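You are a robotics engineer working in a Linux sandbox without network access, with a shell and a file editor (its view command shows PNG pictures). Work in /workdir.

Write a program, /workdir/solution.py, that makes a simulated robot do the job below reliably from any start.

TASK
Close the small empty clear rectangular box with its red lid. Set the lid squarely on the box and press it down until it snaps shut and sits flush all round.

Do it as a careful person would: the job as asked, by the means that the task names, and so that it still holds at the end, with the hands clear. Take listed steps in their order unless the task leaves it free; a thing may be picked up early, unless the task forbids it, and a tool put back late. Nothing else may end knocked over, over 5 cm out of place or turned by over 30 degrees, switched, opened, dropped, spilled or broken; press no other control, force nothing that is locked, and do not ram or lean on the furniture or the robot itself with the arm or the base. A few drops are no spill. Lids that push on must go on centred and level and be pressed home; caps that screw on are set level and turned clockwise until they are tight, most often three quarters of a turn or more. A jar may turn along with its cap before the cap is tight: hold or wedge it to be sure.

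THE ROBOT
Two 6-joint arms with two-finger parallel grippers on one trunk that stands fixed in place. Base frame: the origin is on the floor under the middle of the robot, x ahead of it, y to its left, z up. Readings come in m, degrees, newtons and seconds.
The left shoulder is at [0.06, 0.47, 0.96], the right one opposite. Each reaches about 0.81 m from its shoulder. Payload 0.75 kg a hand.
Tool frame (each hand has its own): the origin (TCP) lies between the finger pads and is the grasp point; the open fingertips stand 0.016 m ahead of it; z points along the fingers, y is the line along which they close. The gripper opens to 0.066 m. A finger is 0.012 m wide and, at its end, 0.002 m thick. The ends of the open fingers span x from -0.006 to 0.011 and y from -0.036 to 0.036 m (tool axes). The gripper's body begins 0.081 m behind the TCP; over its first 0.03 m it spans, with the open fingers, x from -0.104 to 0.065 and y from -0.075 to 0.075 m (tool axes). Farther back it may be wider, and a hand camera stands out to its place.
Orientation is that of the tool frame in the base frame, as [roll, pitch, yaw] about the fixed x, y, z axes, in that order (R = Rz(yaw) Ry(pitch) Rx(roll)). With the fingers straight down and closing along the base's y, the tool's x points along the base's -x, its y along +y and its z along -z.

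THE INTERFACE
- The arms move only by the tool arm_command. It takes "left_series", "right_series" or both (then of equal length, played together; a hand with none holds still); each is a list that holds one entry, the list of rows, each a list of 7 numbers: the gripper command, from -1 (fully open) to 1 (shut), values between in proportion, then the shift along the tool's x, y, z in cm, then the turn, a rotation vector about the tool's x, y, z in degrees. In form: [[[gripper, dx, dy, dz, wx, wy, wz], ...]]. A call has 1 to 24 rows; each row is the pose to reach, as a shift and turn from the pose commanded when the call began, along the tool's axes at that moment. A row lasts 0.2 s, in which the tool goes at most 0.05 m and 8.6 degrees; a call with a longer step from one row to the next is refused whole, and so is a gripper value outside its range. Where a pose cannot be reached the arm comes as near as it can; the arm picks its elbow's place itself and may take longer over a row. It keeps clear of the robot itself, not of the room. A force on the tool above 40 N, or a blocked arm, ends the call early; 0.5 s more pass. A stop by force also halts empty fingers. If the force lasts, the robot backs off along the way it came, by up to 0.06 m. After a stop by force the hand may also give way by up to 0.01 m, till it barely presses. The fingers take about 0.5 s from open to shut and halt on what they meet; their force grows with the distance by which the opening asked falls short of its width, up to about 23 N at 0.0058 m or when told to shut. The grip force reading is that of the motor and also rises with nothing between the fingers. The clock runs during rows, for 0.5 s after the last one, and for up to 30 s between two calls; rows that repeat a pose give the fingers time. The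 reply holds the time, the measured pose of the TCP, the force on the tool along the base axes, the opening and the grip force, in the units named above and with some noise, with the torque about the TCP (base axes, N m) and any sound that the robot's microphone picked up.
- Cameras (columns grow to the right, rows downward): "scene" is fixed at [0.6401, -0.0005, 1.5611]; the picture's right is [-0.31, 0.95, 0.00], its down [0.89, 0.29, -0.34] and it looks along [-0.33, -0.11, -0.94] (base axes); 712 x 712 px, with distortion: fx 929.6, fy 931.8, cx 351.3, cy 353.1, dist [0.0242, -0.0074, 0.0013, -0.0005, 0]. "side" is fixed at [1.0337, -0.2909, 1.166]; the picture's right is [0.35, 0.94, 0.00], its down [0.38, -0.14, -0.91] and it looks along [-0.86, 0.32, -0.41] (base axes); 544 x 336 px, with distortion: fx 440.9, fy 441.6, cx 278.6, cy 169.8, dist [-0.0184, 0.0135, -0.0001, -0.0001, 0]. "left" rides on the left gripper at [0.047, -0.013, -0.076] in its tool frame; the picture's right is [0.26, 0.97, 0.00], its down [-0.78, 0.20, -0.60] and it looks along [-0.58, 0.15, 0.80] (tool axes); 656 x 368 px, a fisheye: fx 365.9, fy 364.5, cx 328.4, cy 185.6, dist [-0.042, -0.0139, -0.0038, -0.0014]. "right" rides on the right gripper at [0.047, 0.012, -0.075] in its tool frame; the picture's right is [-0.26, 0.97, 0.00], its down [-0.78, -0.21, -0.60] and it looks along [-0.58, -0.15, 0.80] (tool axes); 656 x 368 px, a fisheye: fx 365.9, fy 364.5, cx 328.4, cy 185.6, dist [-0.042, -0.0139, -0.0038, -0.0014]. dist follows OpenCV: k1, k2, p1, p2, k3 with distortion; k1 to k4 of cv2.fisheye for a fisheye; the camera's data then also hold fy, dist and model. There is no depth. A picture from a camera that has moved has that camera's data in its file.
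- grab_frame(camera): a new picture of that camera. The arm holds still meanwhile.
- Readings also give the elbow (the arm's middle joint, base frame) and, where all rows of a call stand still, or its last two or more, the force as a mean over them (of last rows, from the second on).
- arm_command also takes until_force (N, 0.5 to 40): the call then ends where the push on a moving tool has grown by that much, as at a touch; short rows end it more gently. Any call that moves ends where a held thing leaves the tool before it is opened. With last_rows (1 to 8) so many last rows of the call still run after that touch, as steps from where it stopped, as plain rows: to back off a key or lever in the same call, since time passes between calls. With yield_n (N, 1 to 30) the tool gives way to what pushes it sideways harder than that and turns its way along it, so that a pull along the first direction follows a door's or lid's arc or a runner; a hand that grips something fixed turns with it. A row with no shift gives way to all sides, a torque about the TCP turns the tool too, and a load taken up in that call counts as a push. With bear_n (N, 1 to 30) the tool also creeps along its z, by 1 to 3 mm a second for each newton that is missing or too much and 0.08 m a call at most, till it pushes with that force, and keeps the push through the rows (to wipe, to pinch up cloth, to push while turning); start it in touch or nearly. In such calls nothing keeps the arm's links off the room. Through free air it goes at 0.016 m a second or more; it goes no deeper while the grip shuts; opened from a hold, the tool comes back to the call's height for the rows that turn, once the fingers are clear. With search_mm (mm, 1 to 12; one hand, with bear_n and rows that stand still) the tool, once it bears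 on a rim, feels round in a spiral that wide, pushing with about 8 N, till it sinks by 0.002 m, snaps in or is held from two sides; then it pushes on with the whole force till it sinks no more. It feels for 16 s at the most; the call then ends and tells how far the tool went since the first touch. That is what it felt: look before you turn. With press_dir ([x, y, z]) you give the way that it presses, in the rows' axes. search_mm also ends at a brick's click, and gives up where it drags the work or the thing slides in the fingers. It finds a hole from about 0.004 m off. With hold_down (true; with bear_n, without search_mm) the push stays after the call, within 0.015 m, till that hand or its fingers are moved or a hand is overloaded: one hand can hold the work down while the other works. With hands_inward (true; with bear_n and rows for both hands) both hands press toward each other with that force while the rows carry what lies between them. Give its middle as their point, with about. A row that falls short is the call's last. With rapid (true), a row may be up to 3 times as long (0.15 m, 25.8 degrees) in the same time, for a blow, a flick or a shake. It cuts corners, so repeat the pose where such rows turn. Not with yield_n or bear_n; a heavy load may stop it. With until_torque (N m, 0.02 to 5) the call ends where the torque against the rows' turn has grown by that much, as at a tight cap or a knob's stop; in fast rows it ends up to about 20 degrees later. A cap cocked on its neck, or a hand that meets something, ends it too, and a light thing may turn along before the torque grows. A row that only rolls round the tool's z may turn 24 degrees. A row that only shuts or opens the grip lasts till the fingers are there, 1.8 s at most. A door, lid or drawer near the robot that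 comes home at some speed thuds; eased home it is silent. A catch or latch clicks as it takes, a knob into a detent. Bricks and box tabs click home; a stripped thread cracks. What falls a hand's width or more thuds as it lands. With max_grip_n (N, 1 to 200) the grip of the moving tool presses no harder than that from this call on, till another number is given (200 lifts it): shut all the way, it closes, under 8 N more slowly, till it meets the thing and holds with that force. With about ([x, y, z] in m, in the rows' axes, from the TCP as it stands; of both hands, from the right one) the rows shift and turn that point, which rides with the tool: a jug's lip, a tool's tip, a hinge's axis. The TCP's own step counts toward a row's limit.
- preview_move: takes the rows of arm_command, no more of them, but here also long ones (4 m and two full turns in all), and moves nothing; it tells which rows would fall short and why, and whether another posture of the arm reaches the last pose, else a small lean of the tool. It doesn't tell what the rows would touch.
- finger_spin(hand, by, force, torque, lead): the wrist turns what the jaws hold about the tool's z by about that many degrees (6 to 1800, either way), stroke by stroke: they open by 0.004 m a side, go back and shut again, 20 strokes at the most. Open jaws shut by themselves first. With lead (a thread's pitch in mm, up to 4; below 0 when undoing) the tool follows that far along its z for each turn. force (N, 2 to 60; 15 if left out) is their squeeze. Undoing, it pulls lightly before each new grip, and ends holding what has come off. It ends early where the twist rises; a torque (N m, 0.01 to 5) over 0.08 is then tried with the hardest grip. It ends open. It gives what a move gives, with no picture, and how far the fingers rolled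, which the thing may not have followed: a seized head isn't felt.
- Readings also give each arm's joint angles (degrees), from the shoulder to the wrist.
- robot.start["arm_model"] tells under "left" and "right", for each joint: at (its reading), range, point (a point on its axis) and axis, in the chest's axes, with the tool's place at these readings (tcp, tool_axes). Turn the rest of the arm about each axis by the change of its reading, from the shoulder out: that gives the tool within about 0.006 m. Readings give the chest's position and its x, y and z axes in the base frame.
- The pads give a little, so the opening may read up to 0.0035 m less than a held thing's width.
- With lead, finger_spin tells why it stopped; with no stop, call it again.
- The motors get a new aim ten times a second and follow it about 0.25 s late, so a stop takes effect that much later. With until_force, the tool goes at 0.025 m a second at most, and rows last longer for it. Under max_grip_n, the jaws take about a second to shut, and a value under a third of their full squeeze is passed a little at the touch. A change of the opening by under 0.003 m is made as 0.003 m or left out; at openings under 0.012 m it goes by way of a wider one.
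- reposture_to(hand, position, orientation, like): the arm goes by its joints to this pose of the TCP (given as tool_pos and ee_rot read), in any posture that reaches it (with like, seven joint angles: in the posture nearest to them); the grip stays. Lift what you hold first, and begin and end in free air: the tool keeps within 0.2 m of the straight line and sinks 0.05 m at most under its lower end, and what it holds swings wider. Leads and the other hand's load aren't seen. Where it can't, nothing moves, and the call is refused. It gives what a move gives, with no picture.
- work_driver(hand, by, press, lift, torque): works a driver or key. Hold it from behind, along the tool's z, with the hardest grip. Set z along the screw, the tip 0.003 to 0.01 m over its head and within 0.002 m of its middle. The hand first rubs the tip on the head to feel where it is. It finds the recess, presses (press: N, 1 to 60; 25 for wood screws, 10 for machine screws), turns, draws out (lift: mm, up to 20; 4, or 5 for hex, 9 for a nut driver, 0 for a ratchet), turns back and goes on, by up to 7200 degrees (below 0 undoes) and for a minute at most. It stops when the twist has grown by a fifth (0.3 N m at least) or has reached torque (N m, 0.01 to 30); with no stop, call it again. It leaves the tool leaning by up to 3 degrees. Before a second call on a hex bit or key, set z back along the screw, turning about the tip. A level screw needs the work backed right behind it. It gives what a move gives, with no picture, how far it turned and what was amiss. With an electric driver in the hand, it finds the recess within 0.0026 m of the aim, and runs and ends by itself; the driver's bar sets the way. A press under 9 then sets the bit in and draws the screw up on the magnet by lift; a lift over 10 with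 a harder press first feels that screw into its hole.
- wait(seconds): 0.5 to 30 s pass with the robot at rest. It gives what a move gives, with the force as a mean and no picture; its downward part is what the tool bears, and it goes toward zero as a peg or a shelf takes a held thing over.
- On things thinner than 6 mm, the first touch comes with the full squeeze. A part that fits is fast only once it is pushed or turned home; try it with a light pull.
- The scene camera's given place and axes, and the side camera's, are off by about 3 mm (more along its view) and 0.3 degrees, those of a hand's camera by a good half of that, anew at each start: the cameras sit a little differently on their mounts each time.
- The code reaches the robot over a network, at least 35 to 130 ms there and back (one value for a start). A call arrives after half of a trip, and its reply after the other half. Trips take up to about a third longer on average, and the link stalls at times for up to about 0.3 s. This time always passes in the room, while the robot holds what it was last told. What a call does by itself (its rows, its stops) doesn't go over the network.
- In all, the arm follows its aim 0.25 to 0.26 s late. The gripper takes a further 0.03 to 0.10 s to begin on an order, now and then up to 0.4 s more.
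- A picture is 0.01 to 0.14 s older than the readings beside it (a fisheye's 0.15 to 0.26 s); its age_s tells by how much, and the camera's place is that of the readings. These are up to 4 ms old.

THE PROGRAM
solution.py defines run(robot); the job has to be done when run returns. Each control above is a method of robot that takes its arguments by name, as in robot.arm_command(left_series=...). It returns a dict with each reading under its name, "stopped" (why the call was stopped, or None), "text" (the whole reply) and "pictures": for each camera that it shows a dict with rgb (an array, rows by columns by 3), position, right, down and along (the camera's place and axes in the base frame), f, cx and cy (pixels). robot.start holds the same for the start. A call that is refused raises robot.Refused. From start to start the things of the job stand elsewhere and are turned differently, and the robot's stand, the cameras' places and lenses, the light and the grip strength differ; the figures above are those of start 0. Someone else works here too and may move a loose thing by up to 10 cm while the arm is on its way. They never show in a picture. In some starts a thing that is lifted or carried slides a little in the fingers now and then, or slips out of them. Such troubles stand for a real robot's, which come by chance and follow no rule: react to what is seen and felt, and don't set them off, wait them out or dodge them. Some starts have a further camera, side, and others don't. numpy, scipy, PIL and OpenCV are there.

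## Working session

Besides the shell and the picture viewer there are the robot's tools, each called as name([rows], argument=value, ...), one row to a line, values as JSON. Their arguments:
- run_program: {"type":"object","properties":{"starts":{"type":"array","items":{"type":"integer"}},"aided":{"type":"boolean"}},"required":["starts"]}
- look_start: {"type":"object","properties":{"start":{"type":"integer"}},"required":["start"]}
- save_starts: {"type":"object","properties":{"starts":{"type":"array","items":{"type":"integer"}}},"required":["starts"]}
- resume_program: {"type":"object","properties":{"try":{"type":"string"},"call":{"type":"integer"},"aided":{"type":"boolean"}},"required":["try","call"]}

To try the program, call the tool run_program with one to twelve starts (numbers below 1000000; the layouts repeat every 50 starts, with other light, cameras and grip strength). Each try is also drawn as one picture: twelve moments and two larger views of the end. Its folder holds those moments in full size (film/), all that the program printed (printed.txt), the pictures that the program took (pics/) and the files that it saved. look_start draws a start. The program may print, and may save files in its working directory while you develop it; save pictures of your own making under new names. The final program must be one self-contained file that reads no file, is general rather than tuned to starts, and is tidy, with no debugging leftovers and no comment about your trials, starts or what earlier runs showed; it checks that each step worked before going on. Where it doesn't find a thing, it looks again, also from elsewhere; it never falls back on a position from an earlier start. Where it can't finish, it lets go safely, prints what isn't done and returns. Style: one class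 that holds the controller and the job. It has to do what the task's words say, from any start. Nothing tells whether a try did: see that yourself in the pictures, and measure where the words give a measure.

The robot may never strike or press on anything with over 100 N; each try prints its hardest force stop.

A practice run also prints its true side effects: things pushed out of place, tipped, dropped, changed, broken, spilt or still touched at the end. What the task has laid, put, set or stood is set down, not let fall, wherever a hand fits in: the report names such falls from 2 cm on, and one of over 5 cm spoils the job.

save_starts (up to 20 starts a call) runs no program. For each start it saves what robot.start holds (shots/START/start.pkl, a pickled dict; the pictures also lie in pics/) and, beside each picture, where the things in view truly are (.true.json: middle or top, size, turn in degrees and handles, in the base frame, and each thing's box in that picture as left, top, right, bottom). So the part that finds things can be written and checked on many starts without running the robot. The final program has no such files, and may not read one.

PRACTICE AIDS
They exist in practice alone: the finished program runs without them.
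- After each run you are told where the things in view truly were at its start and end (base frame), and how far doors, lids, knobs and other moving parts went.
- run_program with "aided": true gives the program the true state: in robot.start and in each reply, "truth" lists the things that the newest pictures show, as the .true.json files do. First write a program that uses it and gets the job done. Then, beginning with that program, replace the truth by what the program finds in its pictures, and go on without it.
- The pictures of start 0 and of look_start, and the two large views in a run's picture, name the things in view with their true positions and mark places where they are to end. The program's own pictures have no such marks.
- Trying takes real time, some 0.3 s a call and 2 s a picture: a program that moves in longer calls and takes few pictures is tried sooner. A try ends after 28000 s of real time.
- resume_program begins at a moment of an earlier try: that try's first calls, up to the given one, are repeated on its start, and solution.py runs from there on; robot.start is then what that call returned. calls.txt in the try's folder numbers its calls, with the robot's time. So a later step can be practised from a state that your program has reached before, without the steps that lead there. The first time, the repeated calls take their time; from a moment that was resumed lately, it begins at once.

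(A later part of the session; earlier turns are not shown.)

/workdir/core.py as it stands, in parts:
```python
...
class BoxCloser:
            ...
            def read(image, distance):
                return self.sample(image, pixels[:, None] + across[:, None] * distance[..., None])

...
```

```bash
cd /workdir && grep -vE '^\s*$' runs/091_start314/printed.txt | head -40 | sed -E 's/ lag \[[^]]*\]//' | cut -c1-250
```

```text
== survey call 0 t 0.0
    1 r err [-2.2  0.9  2.1  1.2 -0.4 -0.2] q [  3. -17. 115.   1.  81.   3.] F [12.4, 2.2, 5.4] gap 0.066  box [0.336, 0.082, 0.75] -12.0 t0 lid [0.35, -0.1, 0.738] -180.0 t0
    2 l err [-1.   0.6  2.7 -0.9 -0.8  0.3] q [  3. -17. 115.   1.  81.   3.] F [13.2, -1.7, 4.7] gap 0.066  box [0.336, 0.082, 0.75] -12.0 t0 lid [0.35, -0.1, 0.738] -180.0 t0
  [3] lid scene share 1.00 [ 0.3527 -0.1005  0.7288] rpy [4.5 1.6 0.4] d [  0.7   1.5 -12.7   4.5   1.6   0.4]  box [0.336, 0.082, 0.75] -12.0 t0 lid [0.35, -0.1, 0.738] -180.0 t0
  [3] lid scene share 0.99 [ 0.3529 -0.1014  0.7305] rpy [ 0.  -0.1  0.2] d [  0.9   0.6 -11.    0.   -0.1   0.2]  box [0.336, 0.082, 0.75] -12.0 t0 lid [0.35, -0.1, 0.738] -180.0 t0
  [3] lid scene share 1.00 [ 0.3531 -0.1015  0.7301] rpy [ 2.1 -2.3  0.2] d [ 0.4 -1.   1.2 -2.4 -3.9 -0.3]  box [0.336, 0.082, 0.75] -12.0 t0 lid [0.35, -0.1, 0.738] -180.0 t0
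  [3] lid scene share 0.99 [ 0.3528 -0.1014  0.7305] rpy [ 0.  -0.1  0.3] d [-0.   0.   0.   0.  -0.1  0. ]  box [0.336, 0.082, 0.75] -12.0 t0 lid [0.35, -0.1, 0.738] -180.0 t0
  box [0.338  0.0796 0.7781] rpy [  0.    0.  167.6]
== pick call 3 t 7.0
  plan inf 3.4 s
== pull_box call 3 t 7.0
    4 l err [-0.7 -0.4 -2.7  0.2  0.1  0.2] q [55. 13. 98. -0. 60.  0.] F [-6.7, 12.0, -1.1] gap 0.066  box [0.336, 0.082, 0.75] -12.0 t0 lid [0.35, -0.1, 0.738] -180.0 t0
    5 l err [ 1.3  0.  -0.2 -0.  -0.   0.2] q [ 54.  19. 105.  -0.  46.   0.] F [1.4, -1.9, 6.3] gap 0.066  box [0.336, 0.082, 0.75] -12.0 t0 lid [0.35, -0.1, 0.738] -180.0 t0
     cal left [ 0.3 -0.4  0.6 -0.8 -1.   0.6] rest [ 2.2 -0.9 -0.3 -0.2 -0.3 -0.1]
  PULLFIT True True 0.93 [-4.3  6.2 -1.   0.5  1.2  3.6] [-4.3  6.2  0.   0.   0.   3.6]  box [0.336, 0.082, 0.75] -12.0 t0 lid [0.35, -0.1, 0.738] -180.0 t0
    7 l err [ 0.2  1.2 -1.2  0.  -0.1  0.1] q [ 54.  21. 104.   1.  47.  -1.] F [-9.9, 11.6, 0.1] gap 0.066 
     cal left [ 0.4 -0.3  0.3 -1.1 -0.6  0.9] rest [ 1.3 -1.3 -0.3 -0.3 -0.2 -0.1]
  PULLFIT False True 0.97 [ 1.   0.1 -0.  -0.5 -0.   0.2] [1.  0.1 0.  0.  0.  0.2]  box [0.336, 0.082, 0.75] -12.0 t0 lid [0.35, -0.1, 0.738] -180.0 t0
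    10 l err [ 0.4 -0.4  0.7  0.  -0.  -0.2] q [ 54.  26. 103.  -1.  31.   4.] F [-7.6, 11.8, 3.8] gap 0.0 
    11 l err [ 5.5 -8.2 23.4 -2.4 -1.6 -0.3] q [ 54.  30. 104.  -1.  24.   4.] F [-6.1, 8.2, 29.3] gap 0.0 
Trouble: something holds the left arm back
== recover call 11 t 24.7
    12 l err [-1.4  2.4 -0.2  0.2  0.1  0. ] q [54. 15. 96. -1. 47.  4.] F [0.0, 0.5, -8.7] gap 0.0  box [0.424, 0.036, 0.75] -10.0 t0 lid [0.35, -0.1, 0.738] -180.0 t0
    13 l err [-1.   0.9  2.5 -0.9 -0.8 -0. ] q [  3. -17. 115.   1.  81.   3.] F [13.3, -2.0, 2.9] gap 0.0659  box [0.424, 0.036, 0.75] -10.0 t0 lid [0.35, -0.1, 0.738] -180.0 t0
== survey call 13 t 30.5
  [14] lid scene share 1.00 [ 0.3531 -0.0997  0.7321] rpy [17.1 -3.8  0.2] d [  1.1   2.3 -24.9  17.1  -3.7   0.8]  box [0.424, 0.036, 0.75] -10.0 t0 lid [0.35, -0.1, 0.738] -180.0 t0
  [14] lid scene share 0.99 [ 0.3529 -0.1014  0.7303] rpy [ 0.  -0.1  0.3] d [  0.9   0.6 -26.6   0.   -0.1   0.3]  box [0.424, 0.036, 0.75] -10.0 t0 lid [0.35, -0.1, 0.738] -180.0 t0
  [14] lid scene share 1.00 [ 0.3531 -0.0998  0.732 ] rpy [16.9 -3.7  0.2] d [ 0.  -0.  -0.1 -0.2  0.  -0. ]  box [0.424, 0.036, 0.75] -10.0 t0 lid [0.35, -0.1, 0.738] -180.0 t0
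  [14] lid scene share 0.99 [ 0.3529 -0.1014  0.7302] rpy [ 0.  -0.1  0.3] d [ 0.  -0.  -0.2  0.  -0.1 -0. ]  box [0.424, 0.036, 0.75] -10.0 t0 lid [0.35, -0.1, 0.738] -180.0 t0
  box [0.4269 0.0346 0.7715] rpy [  0.    0.  170.2]
== pick call 14 t 30.5
  plan 11.1 right [ 0.3529 -0.1014  0.7305] rpy [   0.     0.  -179.7] 10 1.3 s
== take call 14 t 30.5 right [ 0.3529 -0.1014  0.7305] rpy [   0.     0.  -179.7] 10 0.0 0.003
    16 r err [-2.1 -0.3 -3.8  0.1  0.5 -0.2] q [  41.   39.   57.    7.   92. -140.] F [-15.4, -13.6, -2.4] gap 0.066  box [0.424, 0.036, 0.75] -10.0 t0 lid [0.35, -0.1, 0.738] -180.0 t0
    17 r err [-2.  -0.  -3.7  0.1  0.7 -0.1] q [  41.   54.   53.    7.   82. -141.] F [-17.1, -15.3, 2.9] gap 0.066  box [0.424, 0.036, 0.75] -10.0 t0 lid [0.35, -0.1, 0.738] -180.0 t0
  [18] lid right share 0.98 [ 0.3522 -0.1005  0.7241] rpy [  1.5   1.6 179. ] d [-0.7  0.9 -6.4 -1.5 -1.6 -1.3]  box [0.424, 0.036, 0.75] -10.0 t0 lid [0.35, -0.1, 0.738] -180.0 t0
     cal right [-0.7  0.1 -0.4  1.6  0.6 -2.2] rest [ 2.4  0.1 -0.5  0.1 -0.4 -0.2]
    19 r err [-2.1  2.2 -3.3  0.4  0.6  0. ] q [  42.   58.   54.    6.   75. -139.] F [5.0, 5.0, 3.7] gap 0.066 
    20 r err [-2.3 -0.6 -4.3 -0.1  0.8  0. ] q [  42.   58.   55.    5.   75. -139.] F [15.9, 15.2, -6.9] gap 0.066 
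    21 r err [-1.3 -0.9 -2.3 -0.3  0.3  0.1] q [  42.   58.   55.    5.   75. -139.] F [4.7, 3.4, -6.9] gap 0.066 
```

```bash
cd /workdir && cp core.py final_d.py && cp core.py solution.py && python3 -m pyflakes solution.py 2>&1 | head; python3 -c "import ast;ast.parse(open('/workdir/solution.py').read());print('ok')"; ls runs | sed -E 's/.*start//' | sort -n | uniq | awk '$1>=1000' | tr '\n' ' '
```

```text
python3.13: No module named pyflakes
ok
1000 1001 1002 1003 1004 1005 1006 1007 1008 1009 1010 1011 1112 1113 1114 1115 1116 1117 1118 1119 1120 1121 1122 1123 1141 1191 1214 1264 
```

run_program(starts=[1324,1325,1326,1327,1328,1329,1330,1331,1332,1333,1334,1335])

```text
start 1324: the program ran to its end; ended at 92 s after 57 calls; force stops 0; side effects: none; picture: runs/092_start1324/film.png
truly, at the start (base frame, m): sample box middle [0.416, 0.078, 0.75], turned 58.0 degrees; lid middle [0.566, -0.141, 0.738], turned -135.0 degrees; storage box middle [0.529, 0.451, 0.788], turned -129.0 degrees
truly, at the end (base frame, m): sample box middle [0.42, 0.086, 0.75], turned 58.0 degrees; storage box middle [0.529, 0.451, 0.788], turned -129.0 degrees; plastic dish middle [0.434, 0.759, 0.739], turned -135.0 degrees; lid middle [0.42, 0.086, 0.779], turned -122.0 degrees
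truly, parts that move: kitchen scale tare button slides from 0 (shut) to 2 (open) mm: -0 at the start, -0 to -0 on the way, -0 at the end
The box is shut.

start 1325: the program ran to its end; ended at 111 s after 61 calls; force stops 0; side effects: none; picture: runs/092_start1325/film.png
truly, at the start (base frame, m): sample box middle [0.354, 0.097, 0.75], turned 35.0 degrees; lid middle [0.35, -0.1, 0.738], turned -180.0 degrees; kitchen scale tare button middle [0.559, -0.17, 0.739], slid to -0.0 (shut 0.0, open 0.002); sanding block middle [0.6, -0.265, 0.735], turned -178.0 degrees; kitchen scale middle [0.645, -0.115, 0.729], turned -90.0 degrees; rubber stamp middle [0.575, -0.345, 0.759], turned -180.0 degrees
truly, at the end (base frame, m): sample box middle [0.362, 0.101, 0.75], turned 36.0 degrees; rubber stamp middle [0.575, -0.345, 0.759], turned -180.0 degrees; ink pad middle [0.605, -0.445, 0.728], turned -90.0 degrees; lid middle [0.362, 0.101, 0.779], turned 36.0 degrees; sanding block middle [0.6, -0.265, 0.735], turned -178.0 degrees
truly, parts that move: kitchen scale tare button slides from 0 (shut) to 2 (open) mm: -0 at the start, -0 to -0 on the way, -0 at the end
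The box is shut.

start 1326: the program ran to its end; ended at 105 s after 61 calls; force stops 0; side effects: none; picture: runs/092_start1326/film.png
truly, at the start (base frame, m): sample box middle [0.396, 0.051, 0.75], turned -170.0 degrees; lid middle [0.566, -0.141, 0.738], turned -135.0 degrees
truly, at the end (base frame, m): sample box middle [0.408, 0.052, 0.75], turned -169.0 degrees; storage box middle [0.529, 0.451, 0.788], turned -129.0 degrees
truly, parts that move: kitchen scale tare button slides from 0 (shut) to 2 (open) mm: -0 at the start, -0 to -0 on the way, -0 at the end
The box is shut.

start 1327: the program ran to its end; ended at 196 s after 116 calls; force stops 1, the hardest at 40 N; side effects: none; picture: runs/092_start1327/film.png
truly, at the start (base frame, m): sample box middle [0.359, 0.059, 0.75], turned -51.0 degrees; lid middle [0.53, -0.106, 0.738], turned -135.0 degrees; storage box middle [0.493, 0.487, 0.788], turned -129.0 degrees
truly, at the end (base frame, m): sample box middle [0.348, 0.075, 0.75], turned -51.0 degrees; storage box middle [0.493, 0.487, 0.788], turned -129.0 degrees; lid middle [0.348, 0.075, 0.779], turned -51.0 degrees
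truly, parts that move: kitchen scale tare button slides from 0 (shut) to 2 (open) mm: -0 at the start, -0 to -0 on the way, -0 at the end
Trouble: the left arm was stopped: stopped in row 5 (left hand): the force on the tool passed its limit at 40 N (the readings are from after the stop); the commanded pose is now the measured one
The box is shut.

start 1328: the program ran to its end; ended at 155 s after 95 calls; force stops 0; side effects: none; picture: runs/092_start1328/film.png
truly, at the start (base frame, m): sample box middle [0.418, 0.185, 0.75], turned -42.0 degrees; storage box middle [0.493, 0.487, 0.788], turned -129.0 degrees; lid middle [0.53, -0.106, 0.738], turned -135.0 degrees; kitchen scale middle [0.75, 0.092, 0.729], turned -45.0 degrees
truly, at the end (base frame, m): sample box middle [0.391, 0.133, 0.75], turned -42.0 degrees; storage box middle [0.493, 0.487, 0.788], turned -129.0 degrees; lid middle [0.391, 0.133, 0.779], turned -42.0 degrees
truly, parts that move: kitchen scale tare button slides from 0 (shut) to 2 (open) mm: -0 at the start, -0 to -0 on the way, -0 at the end
Trouble: the rim was not seen below the lid
The box is shut.

start 1329: the program ran to its end; ended at 96 s after 60 calls; force stops 0; side effects: none; picture: runs/092_start1329/film.png
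truly, at the start (base frame, m): sample box middle [0.366, 0.083, 0.75], turned -72.0 degrees; lid middle [0.53, -0.177, 0.738], turned -135.0 degrees; storage box middle [0.493, 0.416, 0.788], turned -129.0 degrees; kitchen scale middle [0.75, 0.021, 0.729], turned -45.0 degrees
truly, at the end (base frame, m): sample box middle [0.364, 0.09, 0.75], turned -71.0 degrees; storage box middle [0.493, 0.416, 0.788], turned -129.0 degrees; plastic dish middle [0.399, 0.724, 0.739], turned -135.0 degrees; lid middle [0.364, 0.09, 0.779], turned -71.0 degrees
truly, parts that move: black cord lock plunger slides from 0 (shut) to 3 (open) mm: -0 at the start, -0 to -0 on the way, -0 at the end; kitchen scale tare button slides from 0 (shut) to 2 (open) mm: -0 at the start, -0 to -0 on the way, -0 at the end
The box is shut.

start 1330: the program ran to its end; ended at 106 s after 61 calls; force stops 0; side effects: none; picture: runs/092_start1330/film.png
truly, at the start (base frame, m): sample box middle [0.447, -0.011, 0.75], turned 162.0 degrees; lid middle [0.53, -0.177, 0.738], turned -135.0 degrees; storage box middle [0.493, 0.416, 0.788], turned -129.0 degrees
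truly, at the end (base frame, m): sample box middle [0.459, -0.006, 0.75], turned 163.0 degrees; storage box middle [0.493, 0.416, 0.788], turned -129.0 degrees; cord lock middle [0.449, 0.697, 0.73], turned -53.0 degrees; plastic dish middle [0.399, 0.724, 0.739], turned -135.0 degrees; burred cord lock middle [0.423, 0.72, 0.73], turned -87.0 degrees; cord lock without plunger middle [0.398, 0.741, 0.73], turned -95.0 degrees; cord lock middle [0.36, 0.75, 0.73], turned -125.0 degrees; cord lock middle [0.456, 0.728, 0.73], turned 5.0 degrees; cord lock middle [0.383, 0.755, 0.73], turned 15.0 degrees; cord lock middle [0.453, 0.745, 0.73], turned -145.0 degrees; cord lock middle [0.422, 0.756, 0.73], turned -165.0 degrees; burred cord lock middle [0.444, 0.76, 0.73], turned -105.0 degrees; cord lock middle [0.397, 0.781, 0.73], turned 65.0 degrees
truly, parts that move: kitchen scale tare button slides from 0 (shut) to 2 (open) mm: -0 at the start, -0 to -0 on the way, -0 at the end
The box is shut.

start 1331: the program ran to its end; ended at 100 s after 60 calls; force stops 0; side effects: none; picture: runs/092_start1331/film.png
truly, at the start (base frame, m): sample box middle [0.379, 0.079, 0.75], turned -123.0 degrees; storage box middle [0.458, 0.451, 0.788], turned -129.0 degrees; lid middle [0.495, -0.141, 0.738], turned -135.0 degrees; kitchen scale middle [0.714, 0.057, 0.729], turned -45.0 degrees; kitchen scale tare button middle [0.692, -0.043, 0.739], slid to -0.0 (shut 0.0, open 0.002)
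truly, at the end (base frame, m): sample box middle [0.387, 0.085, 0.75], turned -122.0 degrees; storage box middle [0.458, 0.451, 0.788], turned -129.0 degrees; lid middle [0.387, 0.085, 0.779], turned -122.0 degrees
truly, parts that move: kitchen scale tare button slides from 0 (shut) to 2 (open) mm: -0 at the start, -0 to -0 on the way, -0 at the end; black cord lock plunger slides from 0 (shut) to 3 (open) mm: -0 at the start, -0 to -0 on the way, -0 at the end
The box is shut.

start 1332: the program ran to its end; ended at 150 s after 89 calls; force stops 0; side effects: none; picture: runs/092_start1332/film.png
truly, at the start (base frame, m): sample box middle [0.359, 0.017, 0.75], turned -30.0 degrees; lid middle [0.53, -0.177, 0.738], turned -135.0 degrees; kitchen scale tare button middle [0.728, -0.078, 0.739], slid to -0.0 (shut 0.0, open 0.002); storage box middle [0.494, 0.416, 0.788], turned -129.0 degrees
truly, at the end (base frame, m): sample box middle [0.37, 0.014, 0.75], turned -30.0 degrees; storage box middle [0.494, 0.416, 0.788], turned -129.0 degrees
truly, parts that move: kitchen scale tare button slides from 0 (shut) to 2 (open) mm: -0 at the start, -0 to -0 on the way, -0 at the end; black cord lock plunger slides from 0 (shut) to 3 (open) mm: -0 at the start, -0 to -0 on the way, -0 at the end
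The box is shut.

start 1333: the program ran to its end; ended at 93 s after 57 calls; force stops 0; side effects: none; picture: runs/092_start1333/film.png
truly, at the start (base frame, m): sample box middle [0.348, 0.082, 0.75], turned -127.0 degrees; lid middle [0.495, -0.141, 0.738], turned -135.0 degrees; kitchen scale tare button middle [0.692, -0.043, 0.739], slid to -0.0 (shut 0.0, open 0.002); kitchen scale middle [0.714, 0.057, 0.729], turned -45.0 degrees; storage box middle [0.458, 0.451, 0.788], turned -129.0 degrees
truly, at the end (base frame, m): sample box middle [0.355, 0.088, 0.75], turned -127.0 degrees; storage box middle [0.458, 0.451, 0.788], turned -129.0 degrees; burred cord lock plunger middle [0.342, 0.703, 0.73], slid to -0.0 (shut 0.0, open 0.003); burred cord lock middle [0.337, 0.708, 0.73], turned -50.0 degrees; plastic dish middle [0.364, 0.759, 0.739], turned -135.0 degrees; lid middle [0.355, 0.088, 0.779], turned -126.0 degrees
truly, parts that move: kitchen scale tare button slides from 0 (shut) to 2 (open) mm: -0 at the start, -0 to -0 on the way, -0 at the end; burred cord lock plunger slides from 0 (shut) to 3 (open) mm: -0 at the start, -0 to -0 on the way, -0 at the end
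The box is shut.

start 1334: the program ran to its end; ended at 99 s after 59 calls; force stops 0; side effects: none; picture: runs/092_start1334/film.png
truly, at the start (base frame, m): sample box middle [0.427, 0.013, 0.75], turned -145.0 degrees; lid middle [0.53, -0.177, 0.738], turned -135.0 degrees; storage box middle [0.493, 0.416, 0.788], turned -129.0 degrees; kitchen scale middle [0.75, 0.021, 0.729], turned -45.0 degrees; kitchen scale tare button middle [0.728, -0.078, 0.739], slid to -0.0 (shut 0.0, open 0.002)
truly, at the end (base frame, m): sample box middle [0.439, 0.017, 0.75], turned -144.0 degrees; storage box middle [0.493, 0.416, 0.788], turned -129.0 degrees
truly, parts that move: kitchen scale tare button slides from 0 (shut) to 2 (open) mm: -0 at the start, -0 to -0 on the way, -0 at the end; black cord lock plunger slides from 0 (shut) to 3 (open) mm: -0 at the start, -0 to -0 on the way, -0 at the end
The box is shut.

start 1335: the program ran to its end; ended at 98 s after 60 calls; force stops 0; side effects: none; picture: runs/092_start1335/film.png
truly, at the start (base frame, m): sample box middle [0.449, -0.037, 0.75], turned -160.0 degrees; lid middle [0.53, -0.177, 0.738], turned -135.0 degrees
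truly, at the end (base frame, m): sample box middle [0.461, -0.028, 0.75], turned -159.0 degrees; storage box middle [0.494, 0.416, 0.788], turned -129.0 degrees; cord lock middle [0.45, 0.697, 0.73], turned -53.0 degrees; plastic dish middle [0.399, 0.724, 0.739], turned -135.0 degrees; burred cord lock middle [0.423, 0.72, 0.73], turned -87.0 degrees; cord lock middle [0.456, 0.712, 0.73], turned -173.0 degrees; cord lock without plunger middle [0.399, 0.741, 0.73], turned -95.0 degrees; cord lock middle [0.36, 0.75, 0.73], turned -125.0 degrees; cord lock middle [0.456, 0.728, 0.73], turned 5.0 degrees; cord lock middle [0.383, 0.755, 0.73], turned 15.0 degrees; cord lock middle [0.453, 0.745, 0.73], turned -145.0 degrees; cord lock middle [0.422, 0.756, 0.73], turned -165.0 degrees; cord lock middle [0.397, 0.781, 0.73], turned 65.0 degrees
truly, parts that move: kitchen scale tare button slides from 0 (shut) to 2 (open) mm: -0 at the start, -0 to -0 on the way, -0 at the end
The box is shut.
```

View /workdir/runs/092_start1327/film.png

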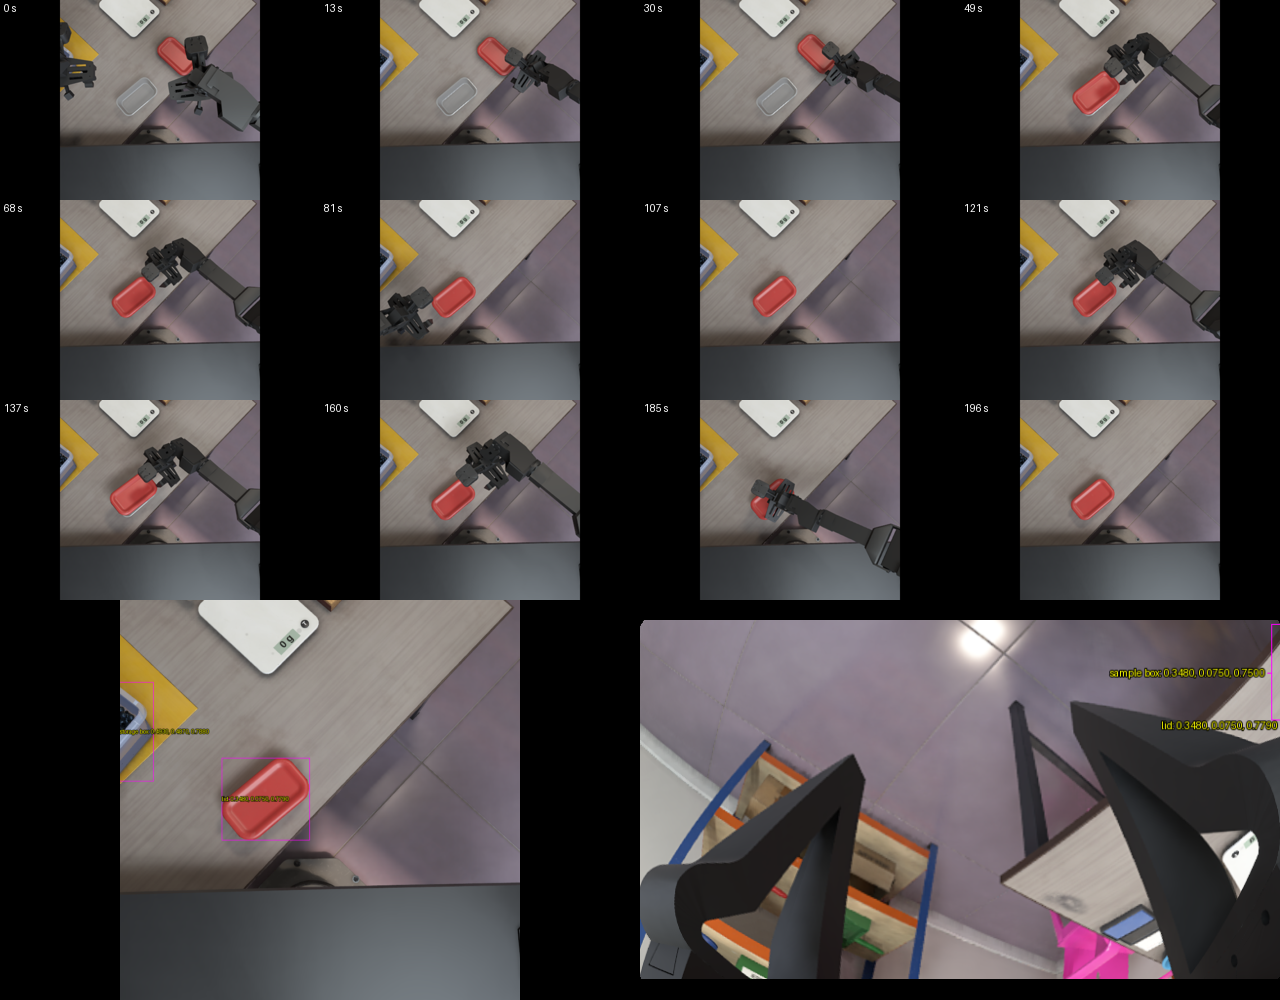

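View /workdir/runs/092_start1328/film.png

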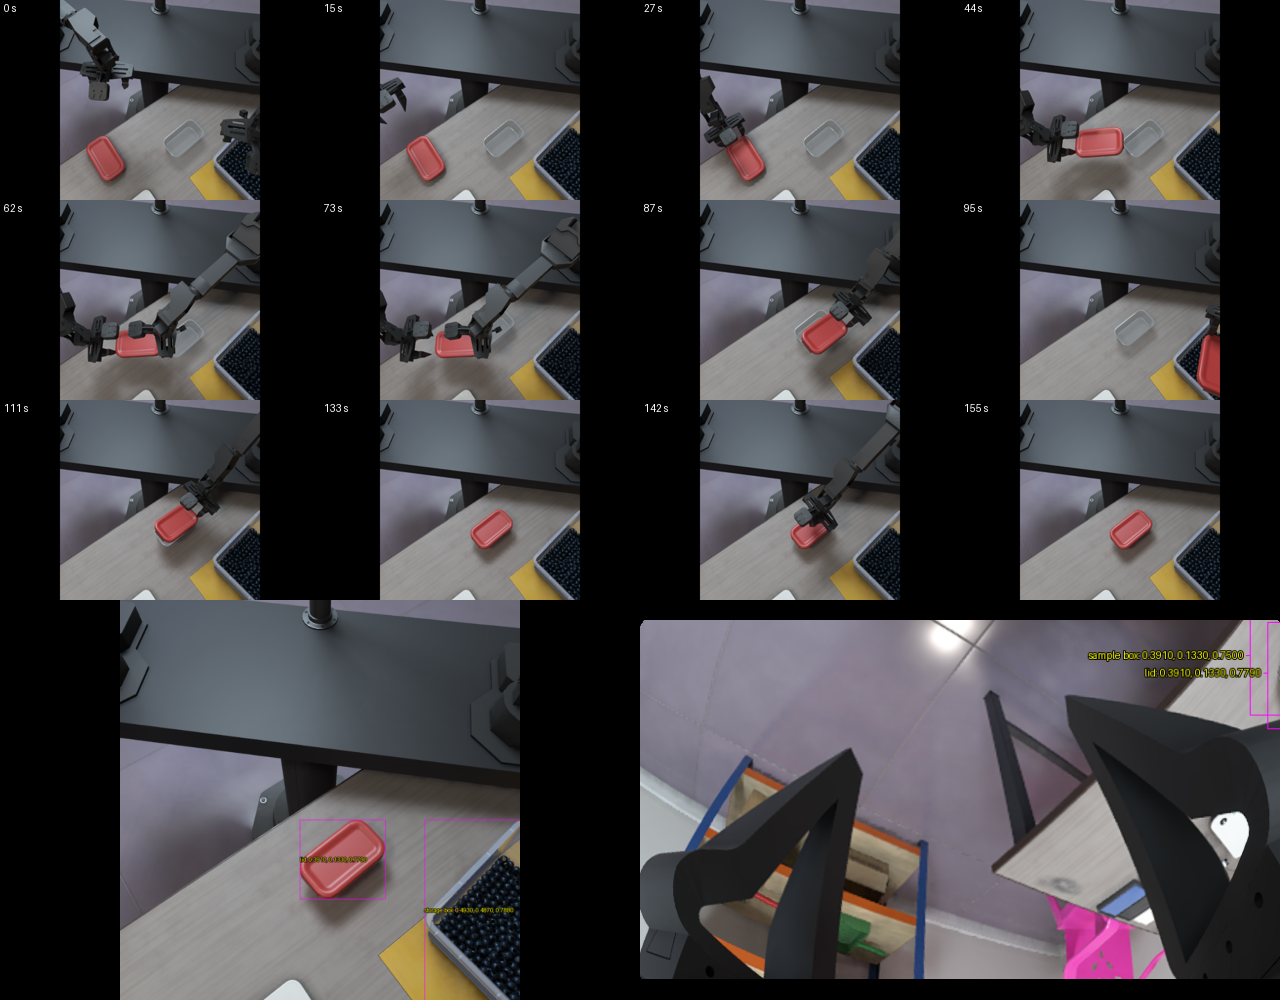

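```bash
cd /workdir && cut -c1-170 runs/092_start1327/calls.txt | head -80; cat t50.py; cat probe.py; echo ----; cat probe2.py; ls runs/092_start1327 runs/092_start1327/film
```

```text
1 3.2 s arm_command
2 6.0 s arm_command
3 6.0 s grab_frame
4 11.0 s arm_command
5 13.3 s arm_command
6 13.4 s grab_frame
7 15.6 s arm_command
8 15.6 s grab_frame
9 17.2 s arm_command
10 18.8 s arm_command
11 18.8 s grab_frame
12 20.4 s arm_command
13 21.8 s arm_command
14 23.2 s arm_command
15 25.0 s arm_command
16 26.5 s arm_command
17 28.3 s arm_command
18 28.3 s grab_frame
19 30.4 s arm_command
20 30.5 s grab_frame
21 33.7 s arm_command
22 33.8 s grab_frame
23 38.0 s arm_command
24 38.0 s grab_frame
25 42.4 s arm_command
26 42.4 s grab_frame
27 42.5 s grab_frame
28 44.5 s arm_command
29 45.8 s arm_command
30 47.2 s arm_command
31 48.6 s arm_command
32 48.6 s grab_frame
33 50.4 s arm_command
34 50.5 s grab_frame
35 52.5 s arm_command
36 54.5 s arm_command
37 56.5 s arm_command
38 59.0 s arm_command
39 62.2 s arm_command
40 64.6 s arm_command
41 66.3 s arm_command
42 68.4 s arm_command
43 70.6 s arm_command
44 75.6 s arm_command
45 75.6 s grab_frame
46 79.8 s arm_command
47 81.3 s arm_command
48 81.4 s grab_frame
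49 84.6 s arm_command
50 86.2 s arm_command
51 87.5 s arm_command
52 88.9 s arm_command
53 90.3 s arm_command
54 91.6 s arm_command
55 93.0 s arm_command
56 94.5 s arm_command
57 96.0 s arm_command
58 97.6 s arm_command
59 99.2 s arm_command
60 100.8 s arm_command
61 102.9 s arm_command
62 106.7 s arm_command
63 106.8 s grab_frame
64 113.5 s arm_command
65 115.5 s arm_command
66 115.5 s grab_frame
67 117.7 s arm_command
68 119.1 s arm_command
69 119.1 s grab_frame
70 120.9 s arm_command
71 122.5 s arm_command
72 123.9 s arm_command
73 123.9 s grab_frame
74 125.5 s arm_command
75 127.3 s arm_command
76 128.9 s arm_command
77 130.6 s arm_command
78 130.7 s grab_frame
79 132.7 s arm_command
80 132.8 s grab_frame
import pickle,json,glob,sys
from core import *
np.set_printoptions(precision=3,suppress=True,linewidth=200)
st=pickle.load(open('shots/41/start.pkl','rb')); b=BoxCloser(SimpleNamespace(start=st)); b.table=0.72
for p in sorted(glob.glob(sys.argv[1]+'/pics/*scene.png')):
    d=json.load(open(p[:-3]+'json')); d['rgb']=cv2.imread(p)[...,::-1]
    v=b.make_view(d); l=b.find_lid(v); x=b.find_box(v)
    f=lambda T: None if T is None else (T[:3,3],round(float(np.degrees(np.arctan2(T[1,0],T[0,0])))))
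    print(p.split('/')[-1],'lid',f(l),'box',f(x))
def run(robot):
    seen = {}
    for reply in [robot.start] + [robot.grab_frame(camera=c) for c in ("right", "left")]:
        for t in reply.get("truth") or []:
            if t["name"] in ("lid", "sample box"):
                seen[t["name"]] = t
    for t in seen.values():
        print("PROBE", t["name"], t["centre"], "yaw", t["yaw"], "tilt", t["tilt"])
----
def run(robot):
    seen = {}
    print("TOOL", {k: robot.start[k] for k in robot.start if k.endswith(("tool_pos", "ee_rot", "wrist_force"))})
    for reply in [robot.start] + [robot.grab_frame(camera=c) for c in ("scene", "right", "left")]:
        for t in reply.get("truth") or []:
            if t["name"] in ("lid", "sample box"):
                seen[t["name"]] = t
    for t in seen.values():
        print("PROBE", t["name"], t["centre"], "yaw", t["yaw"], "tilt", t["tilt"])
runs/092_start1327:
calls.txt
film
film.png
pics
printed.txt
solution.py

runs/092_start1327/film:
00_0s.png
01_13s.png
02_30s.png
03_49s.png
04_68s.png
05_81s.png
06_107s.png
07_121s.png
08_137s.png
09_160s.png
10_185s.png
11_196s.png
```

```bash
cd /workdir && cp probe2.py solution.py
```

```text
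(no output)
```

resume_program(try="runs/092_start1327", call=48, aided=true)

```text
start 1327: the program ran to its end; ended at 82 s after 3 calls; force stops 0; side effects: none; picture: runs/093_start1327/film.png
truly, at the start (base frame, m): sample box middle [0.359, 0.059, 0.75], turned -51.0 degrees; lid middle [0.53, -0.106, 0.738], turned -135.0 degrees; storage box middle [0.493, 0.487, 0.788], turned -129.0 degrees
truly, at the end (base frame, m): sample box middle [0.355, 0.07, 0.75], turned -51.0 degrees; lid middle [0.356, 0.07, 0.784], turned -51.0 degrees; storage box middle [0.493, 0.487, 0.788], turned -129.0 degrees
truly, parts that move: kitchen scale tare button slides from 0 (shut) to 2 (open) mm: -0 at the start, -0 to -0 on the way, -0 at the end
TOOL {'left_tool_pos': [0.292, 0.1569, 0.891], 'left_ee_rot': [179.8, 20.1, 126.1], 'left_wrist_force': [1.9, -1.2, 8.1], 'right_tool_pos': [0.3241, -0.4508, 1.0223], 'right_ee_rot': [178.5, 0.9, -179.5], 'right_wrist_force': [8.9, 1.5, 1.3]}
PROBE sample box [0.355, 0.07, 0.75] yaw -51.0 tilt 0
PROBE lid [0.356, 0.07, 0.784] yaw -51.0 tilt 4
```

resume_program(try="runs/092_start1327", call=60, aided=true)

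```text
start 1327: the program ran to its end; ended at 101 s after 3 calls; force stops 1, the hardest at 40 N; side effects: none; picture: runs/094_start1327/film.png
truly, at the start (base frame, m): sample box middle [0.359, 0.059, 0.75], turned -51.0 degrees; lid middle [0.53, -0.106, 0.738], turned -135.0 degrees; storage box middle [0.493, 0.487, 0.788], turned -129.0 degrees
truly, at the end (base frame, m): sample box middle [0.36, 0.067, 0.75], turned -51.0 degrees; lid middle [0.359, 0.067, 0.781], turned -51.0 degrees; kitchen scale tare button middle [0.728, -0.008, 0.739], slid to -0.0 (shut 0.0, open 0.002); kitchen scale middle [0.75, 0.092, 0.729], turned -45.0 degrees; storage box middle [0.493, 0.487, 0.788], turned -129.0 degrees
truly, parts that move: kitchen scale tare button slides from 0 (shut) to 2 (open) mm: -0 at the start, -0 to -0 on the way, -0 at the end
TOOL {'left_tool_pos': [0.3694, 0.0572, 0.8051], 'left_ee_rot': [-178.2, 21.6, 125.1], 'left_wrist_force': [1.4, 1.1, 1.1], 'right_tool_pos': [0.3231, -0.4513, 1.0228], 'right_ee_rot': [178.6, 1.0, -179.6], 'right_wrist_force': [3.4, -0.4, 1.8]}
PROBE sample box [0.36, 0.067, 0.75] yaw -51.0 tilt 0
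PROBE lid [0.359, 0.067, 0.781] yaw -51.0 tilt 0
```

```bash
cd /workdir && cp final_d.py solution.py; ls runs/092_start1327/pics | tr '\n' ' '
```

```text
000_left.json 000_left.png 000_right.json 000_right.png 000_scene.json 000_scene.png 000_side.json 000_side.png 004_scene.json 004_scene.png 008_right.json 008_right.png 010_right.json 010_right.png 014_right.json 014_right.png 022_right.json 022_right.png 025_right.json 025_right.png 027_right.json 027_right.png 030_right.json 030_right.png 032_right.json 032_right.png 033_scene.json 033_scene.png 039_right.json 039_right.png 041_right.json 041_right.png 056_scene.json 056_scene.png 060_left.json 060_left.png 079_scene.json 079_scene.png 083_right.json 083_right.png 086_right.json 086_right.png 091_right.json 091_right.png 097_right.json 097_right.png 099_right.json 099_right.png 102_right.json 102_right.png 104_right.json 104_right.png 105_scene.json 105_scene.png 107_right.json 107_right.png 109_right.json 109_right.png 123_scene.json 123_scene.png 126_right.json 126_right.png 142_scene.json 142_scene.png 
```

```bash
cd /workdir && cp probe2.py solution.py
```

```text
(no output)
```

resume_program(try="runs/092_start1327", call=53, aided=true)

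```text
start 1327: the program ran to its end; ended at 90 s after 3 calls; force stops 0; side effects: sample box/cap is still touched; picture: runs/095_start1327/film.png
truly, at the start (base frame, m): sample box middle [0.359, 0.059, 0.75], turned -51.0 degrees; lid middle [0.53, -0.106, 0.738], turned -135.0 degrees; storage box middle [0.493, 0.487, 0.788], turned -129.0 degrees
truly, at the end (base frame, m): sample box middle [0.355, 0.07, 0.75], turned -51.0 degrees; lid middle [0.356, 0.07, 0.784], turned -51.0 degrees; kitchen scale tare button middle [0.728, -0.008, 0.739], slid to -0.0 (shut 0.0, open 0.002); kitchen scale middle [0.75, 0.092, 0.729], turned -45.0 degrees; storage box middle [0.493, 0.487, 0.788], turned -129.0 degrees
truly, parts that move: kitchen scale tare button slides from 0 (shut) to 2 (open) mm: -0 at the start, -0 to -0 on the way, -0 at the end
TOOL {'left_tool_pos': [0.3658, 0.0614, 0.8047], 'left_ee_rot': [-178.4, 17.6, 124.7], 'left_wrist_force': [-2.5, 4.3, 12.0], 'right_tool_pos': [0.3234, -0.4511, 1.0224], 'right_ee_rot': [178.6, 0.9, -179.5], 'right_wrist_force': [7.4, 0.5, 0.1]}
PROBE sample box [0.355, 0.07, 0.75] yaw -51.0 tilt 0
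PROBE lid [0.356, 0.07, 0.784] yaw -51.0 tilt 4
```

resume_program(try="runs/092_start1327", call=56, aided=true)

```text
start 1327: the program ran to its end; ended at 95 s after 3 calls; force stops 0; side effects: sample box/cap is still touched; picture: runs/096_start1327/film.png
truly, at the start (base frame, m): sample box middle [0.359, 0.059, 0.75], turned -51.0 degrees; lid middle [0.53, -0.106, 0.738], turned -135.0 degrees; storage box middle [0.493, 0.487, 0.788], turned -129.0 degrees
truly, at the end (base frame, m): sample box middle [0.357, 0.068, 0.75], turned -51.0 degrees; lid middle [0.358, 0.068, 0.784], turned -51.0 degrees; kitchen scale tare button middle [0.728, -0.008, 0.739], slid to -0.0 (shut 0.0, open 0.002); kitchen scale middle [0.75, 0.092, 0.729], turned -45.0 degrees; storage box middle [0.493, 0.487, 0.788], turned -129.0 degrees
truly, parts that move: kitchen scale tare button slides from 0 (shut) to 2 (open) mm: -0 at the start, -0 to -0 on the way, -0 at the end
TOOL {'left_tool_pos': [0.3679, 0.0589, 0.8045], 'left_ee_rot': [-178.4, 19.6, 124.7], 'left_wrist_force': [1.2, -0.5, 21.1], 'right_tool_pos': [0.3233, -0.4512, 1.0226], 'right_ee_rot': [178.6, 1.0, -179.6], 'right_wrist_force': [6.6, 0.3, -0.2]}
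PROBE sample box [0.357, 0.068, 0.75] yaw -51.0 tilt 0
PROBE lid [0.358, 0.068, 0.784] yaw -51.0 tilt 4
```

resume_program(try="runs/092_start1327", call=58, aided=true)

```text
start 1327: the program ran to its end; ended at 98 s after 3 calls; force stops 0; side effects: sample box/cap is still touched; picture: runs/097_start1327/film.png
truly, at the start (base frame, m): sample box middle [0.359, 0.059, 0.75], turned -51.0 degrees; lid middle [0.53, -0.106, 0.738], turned -135.0 degrees; storage box middle [0.493, 0.487, 0.788], turned -129.0 degrees
truly, at the end (base frame, m): sample box middle [0.357, 0.068, 0.75], turned -51.0 degrees; lid middle [0.358, 0.068, 0.784], turned -51.0 degrees; kitchen scale tare button middle [0.728, -0.008, 0.739], slid to -0.0 (shut 0.0, open 0.002); kitchen scale middle [0.75, 0.092, 0.729], turned -45.0 degrees; storage box middle [0.493, 0.487, 0.788], turned -129.0 degrees
truly, parts that move: kitchen scale tare button slides from 0 (shut) to 2 (open) mm: -0 at the start, -0 to -0 on the way, -0 at the end
TOOL {'left_tool_pos': [0.3679, 0.0588, 0.8045], 'left_ee_rot': [-178.3, 20.5, 124.8], 'left_wrist_force': [-5.8, 7.9, 27.0], 'right_tool_pos': [0.3232, -0.4513, 1.0227], 'right_ee_rot': [178.6, 1.0, -179.6], 'right_wrist_force': [6.0, 0.2, -0.3]}
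PROBE sample box [0.357, 0.068, 0.75] yaw -51.0 tilt 0
PROBE lid [0.358, 0.068, 0.784] yaw -51.0 tilt 4
```

resume_program(try="runs/092_start1327", call=59, aided=true)

```text
start 1327: the program ran to its end; ended at 99 s after 3 calls; force stops 0; side effects: sample box/cap is still touched; picture: runs/098_start1327/film.png
truly, at the start (base frame, m): sample box middle [0.359, 0.059, 0.75], turned -51.0 degrees; lid middle [0.53, -0.106, 0.738], turned -135.0 degrees; storage box middle [0.493, 0.487, 0.788], turned -129.0 degrees
truly, at the end (base frame, m): sample box middle [0.357, 0.067, 0.75], turned -51.0 degrees; lid middle [0.359, 0.067, 0.784], turned -51.0 degrees; kitchen scale tare button middle [0.728, -0.008, 0.739], slid to -0.0 (shut 0.0, open 0.002); kitchen scale middle [0.75, 0.092, 0.729], turned -45.0 degrees; storage box middle [0.493, 0.487, 0.788], turned -129.0 degrees
truly, parts that move: kitchen scale tare button slides from 0 (shut) to 2 (open) mm: -0 at the start, -0 to -0 on the way, -0 at the end
TOOL {'left_tool_pos': [0.3684, 0.0582, 0.8045], 'left_ee_rot': [-178.3, 20.8, 124.8], 'left_wrist_force': [-2.3, 3.9, 31.2], 'right_tool_pos': [0.3231, -0.4513, 1.0228], 'right_ee_rot': [178.6, 1.0, -179.6], 'right_wrist_force': [5.8, 0.2, -0.4]}
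PROBE sample box [0.357, 0.067, 0.75] yaw -51.0 tilt 0
PROBE lid [0.359, 0.067, 0.784] yaw -51.0 tilt 4
```

```bash
cd /workdir && cp final_d.py solution.py
```

```text
(no output)
```

```bash
cd /workdir && cp probe.py solution.py
```

```text
(no output)
```

resume_program(try="runs/092_start1326", call=59, aided=true)

```text
start 1326: the program ran to its end; ended at 101 s after 2 calls; force stops 0; side effects: none; picture: runs/099_start1326/film.png
truly, at the start (base frame, m): sample box middle [0.396, 0.051, 0.75], turned -170.0 degrees; lid middle [0.566, -0.141, 0.738], turned -135.0 degrees
truly, at the end (base frame, m): sample box middle [0.408, 0.052, 0.75], turned -169.0 degrees; lid middle [0.408, 0.052, 0.779], turned -169.0 degrees; kitchen scale tare button middle [0.763, -0.043, 0.739], slid to -0.0 (shut 0.0, open 0.002); kitchen scale middle [0.785, 0.057, 0.729], turned -45.0 degrees; storage box middle [0.529, 0.451, 0.788], turned -129.0 degrees
truly, parts that move: kitchen scale tare button slides from 0 (shut) to 2 (open) mm: -0 at the start, -0 to -0 on the way, -0 at the end
PROBE sample box [0.408, 0.052, 0.75] yaw -169.0 tilt 0
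PROBE lid [0.408, 0.052, 0.779] yaw -169.0 tilt 0
```

resume_program(try="runs/092_start1330", call=59, aided=true)

```text
start 1330: the program ran to its end; ended at 101 s after 2 calls; force stops 0; side effects: none; picture: runs/100_start1330/film.png
truly, at the start (base frame, m): sample box middle [0.447, -0.011, 0.75], turned 162.0 degrees; lid middle [0.53, -0.177, 0.738], turned -135.0 degrees; storage box middle [0.493, 0.416, 0.788], turned -129.0 degrees
truly, at the end (base frame, m): sample box middle [0.459, -0.006, 0.75], turned 163.0 degrees; lid middle [0.459, -0.006, 0.779], turned 163.0 degrees; storage box middle [0.493, 0.416, 0.788], turned -129.0 degrees; kitchen scale tare button middle [0.728, -0.078, 0.739], slid to -0.0 (shut 0.0, open 0.002); kitchen scale middle [0.75, 0.021, 0.729], turned -45.0 degrees; burred cord lock middle [0.372, 0.673, 0.73], turned -50.0 degrees; plastic dish middle [0.399, 0.724, 0.739], turned -135.0 degrees; burred cord lock middle [0.423, 0.72, 0.73], turned -87.0 degrees; cord lock without plunger middle [0.398, 0.741, 0.73], turned -95.0 degrees; cord lock middle [0.36, 0.75, 0.73], turned -125.0 degrees; cord lock middle [0.383, 0.755, 0.73], turned 15.0 degrees; sanding block middle [0.824, -0.117, 0.735], turned -133.0 degrees; cord lock middle [0.453, 0.745, 0.73], turned -145.0 degrees; cord lock middle [0.422, 0.756, 0.73], turned -165.0 degrees; burred cord lock middle [0.444, 0.76, 0.73], turned -105.0 degrees; cord lock middle [0.397, 0.781, 0.73], turned 65.0 degrees
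truly, parts that move: kitchen scale tare button slides from 0 (shut) to 2 (open) mm: -0 at the start, -0 to -0 on the way, -0 at the end
PROBE sample box [0.459, -0.006, 0.75] yaw 163.0 tilt 0
PROBE lid [0.459, -0.006, 0.779] yaw 163.0 tilt 0
```

resume_program(try="runs/092_start1332", call=87, aided=true)

```text
start 1332: the program ran to its end; ended at 145 s after 2 calls; force stops 0; side effects: none; picture: runs/101_start1332/film.png
truly, at the start (base frame, m): sample box middle [0.359, 0.017, 0.75], turned -30.0 degrees; lid middle [0.53, -0.177, 0.738], turned -135.0 degrees; kitchen scale tare button middle [0.728, -0.078, 0.739], slid to -0.0 (shut 0.0, open 0.002); storage box middle [0.494, 0.416, 0.788], turned -129.0 degrees
truly, at the end (base frame, m): sample box middle [0.37, 0.014, 0.75], turned -30.0 degrees; lid middle [0.37, 0.014, 0.779], turned -30.0 degrees; storage box middle [0.494, 0.416, 0.788], turned -129.0 degrees; burred cord lock middle [0.373, 0.673, 0.73], turned -50.0 degrees; cord lock middle [0.45, 0.697, 0.73], turned -53.0 degrees; plastic dish middle [0.399, 0.724, 0.739], turned -135.0 degrees; burred cord lock middle [0.423, 0.72, 0.73], turned -87.0 degrees; kitchen scale tare button middle [0.728, -0.078, 0.739], slid to -0.0 (shut 0.0, open 0.002); cord lock middle [0.456, 0.712, 0.73], turned -173.0 degrees; cord lock without plunger middle [0.399, 0.741, 0.73], turned -95.0 degrees; cord lock middle [0.36, 0.75, 0.73], turned -125.0 degrees; cord lock middle [0.456, 0.728, 0.73], turned 5.0 degrees; kitchen scale middle [0.75, 0.021, 0.729], turned -45.0 degrees; cord lock middle [0.383, 0.755, 0.73], turned 15.0 degrees; cord lock middle [0.453, 0.745, 0.73], turned -145.0 degrees; cord lock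 middle [0.422, 0.756, 0.73], turned -165.0 degrees
truly, parts that move: kitchen scale tare button slides from 0 (shut) to 2 (open) mm: -0 at the start, -0 to -0 on the way, -0 at the end; black cord lock plunger slides from 0 (shut) to 3 (open) mm: -0 at the start, -0 to -0 on the way, -0 at the end
PROBE sample box [0.37, 0.014, 0.75] yaw -30.0 tilt 0
PROBE lid [0.37, 0.014, 0.779] yaw -30.0 tilt 0
```

resume_program(try="runs/092_start1334", call=57, aided=true)

```text
start 1334: the program ran to its end; ended at 94 s after 2 calls; force stops 0; side effects: none; picture: runs/102_start1334/film.png
truly, at the start (base frame, m): sample box middle [0.427, 0.013, 0.75], turned -145.0 degrees; lid middle [0.53, -0.177, 0.738], turned -135.0 degrees; storage box middle [0.493, 0.416, 0.788], turned -129.0 degrees; kitchen scale middle [0.75, 0.021, 0.729], turned -45.0 degrees; kitchen scale tare button middle [0.728, -0.078, 0.739], slid to -0.0 (shut 0.0, open 0.002)
truly, at the end (base frame, m): sample box middle [0.439, 0.017, 0.75], turned -144.0 degrees; lid middle [0.439, 0.017, 0.779], turned -144.0 degrees; kitchen scale tare button middle [0.728, -0.078, 0.739], slid to -0.0 (shut 0.0, open 0.002); kitchen scale middle [0.75, 0.021, 0.729], turned -45.0 degrees; storage box middle [0.493, 0.416, 0.788], turned -129.0 degrees
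truly, parts that move: kitchen scale tare button slides from 0 (shut) to 2 (open) mm: -0 at the start, -0 to -0 on the way, -0 at the end; black cord lock plunger slides from 0 (shut) to 3 (open) mm: -0 at the start, -0 to -0 on the way, -0 at the end
PROBE sample box [0.439, 0.017, 0.75] yaw -144.0 tilt 0
PROBE lid [0.439, 0.017, 0.779] yaw -144.0 tilt 0
```

resume_program(try="runs/092_start1335", call=58, aided=true)

```text
start 1335: the program ran to its end; ended at 94 s after 2 calls; force stops 0; side effects: none; picture: runs/103_start1335/film.png
truly, at the start (base frame, m): sample box middle [0.449, -0.037, 0.75], turned -160.0 degrees; lid middle [0.53, -0.177, 0.738], turned -135.0 degrees
truly, at the end (base frame, m): sample box middle [0.461, -0.028, 0.75], turned -159.0 degrees; lid middle [0.461, -0.028, 0.779], turned -159.0 degrees; storage box middle [0.494, 0.416, 0.788], turned -129.0 degrees; kitchen scale tare button middle [0.728, -0.078, 0.739], slid to -0.0 (shut 0.0, open 0.002); kitchen scale middle [0.75, 0.021, 0.729], turned -45.0 degrees; burred cord lock middle [0.373, 0.673, 0.73], turned -50.0 degrees; cord lock middle [0.45, 0.697, 0.73], turned -53.0 degrees; plastic dish middle [0.399, 0.724, 0.739], turned -135.0 degrees; burred cord lock middle [0.423, 0.72, 0.73], turned -87.0 degrees; cord lock middle [0.456, 0.712, 0.73], turned -173.0 degrees; cord lock without plunger middle [0.399, 0.741, 0.73], turned -95.0 degrees; cord lock middle [0.36, 0.75, 0.73], turned -125.0 degrees; cord lock middle [0.456, 0.728, 0.73], turned 5.0 degrees; cord lock middle [0.383, 0.755, 0.73], turned 15.0 degrees; sanding block middle [0.824, -0.117, 0.735], turned -133.0 degrees; cord lock middle [0.453, 0.745, 0.73], turned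 -145.0 degrees
truly, parts that move: kitchen scale tare button slides from 0 (shut) to 2 (open) mm: -0 at the start, -0 to -0 on the way, -0 at the end
PROBE sample box [0.461, -0.028, 0.75] yaw -159.0 tilt 0
PROBE lid [0.461, -0.028, 0.779] yaw -159.0 tilt 0
```

```bash
cd /workdir && cp final_d.py solution.py; tail -5 runs/092_start1326/calls.txt
```

```text
57 96.0 s arm_command
58 98.3 s arm_command
59 100.4 s arm_command
60 104.4 s arm_command
61 104.6 s grab_frame
```

```bash
cd /workdir && cmp solution.py final_d.py && echo same
```

```text
same
```

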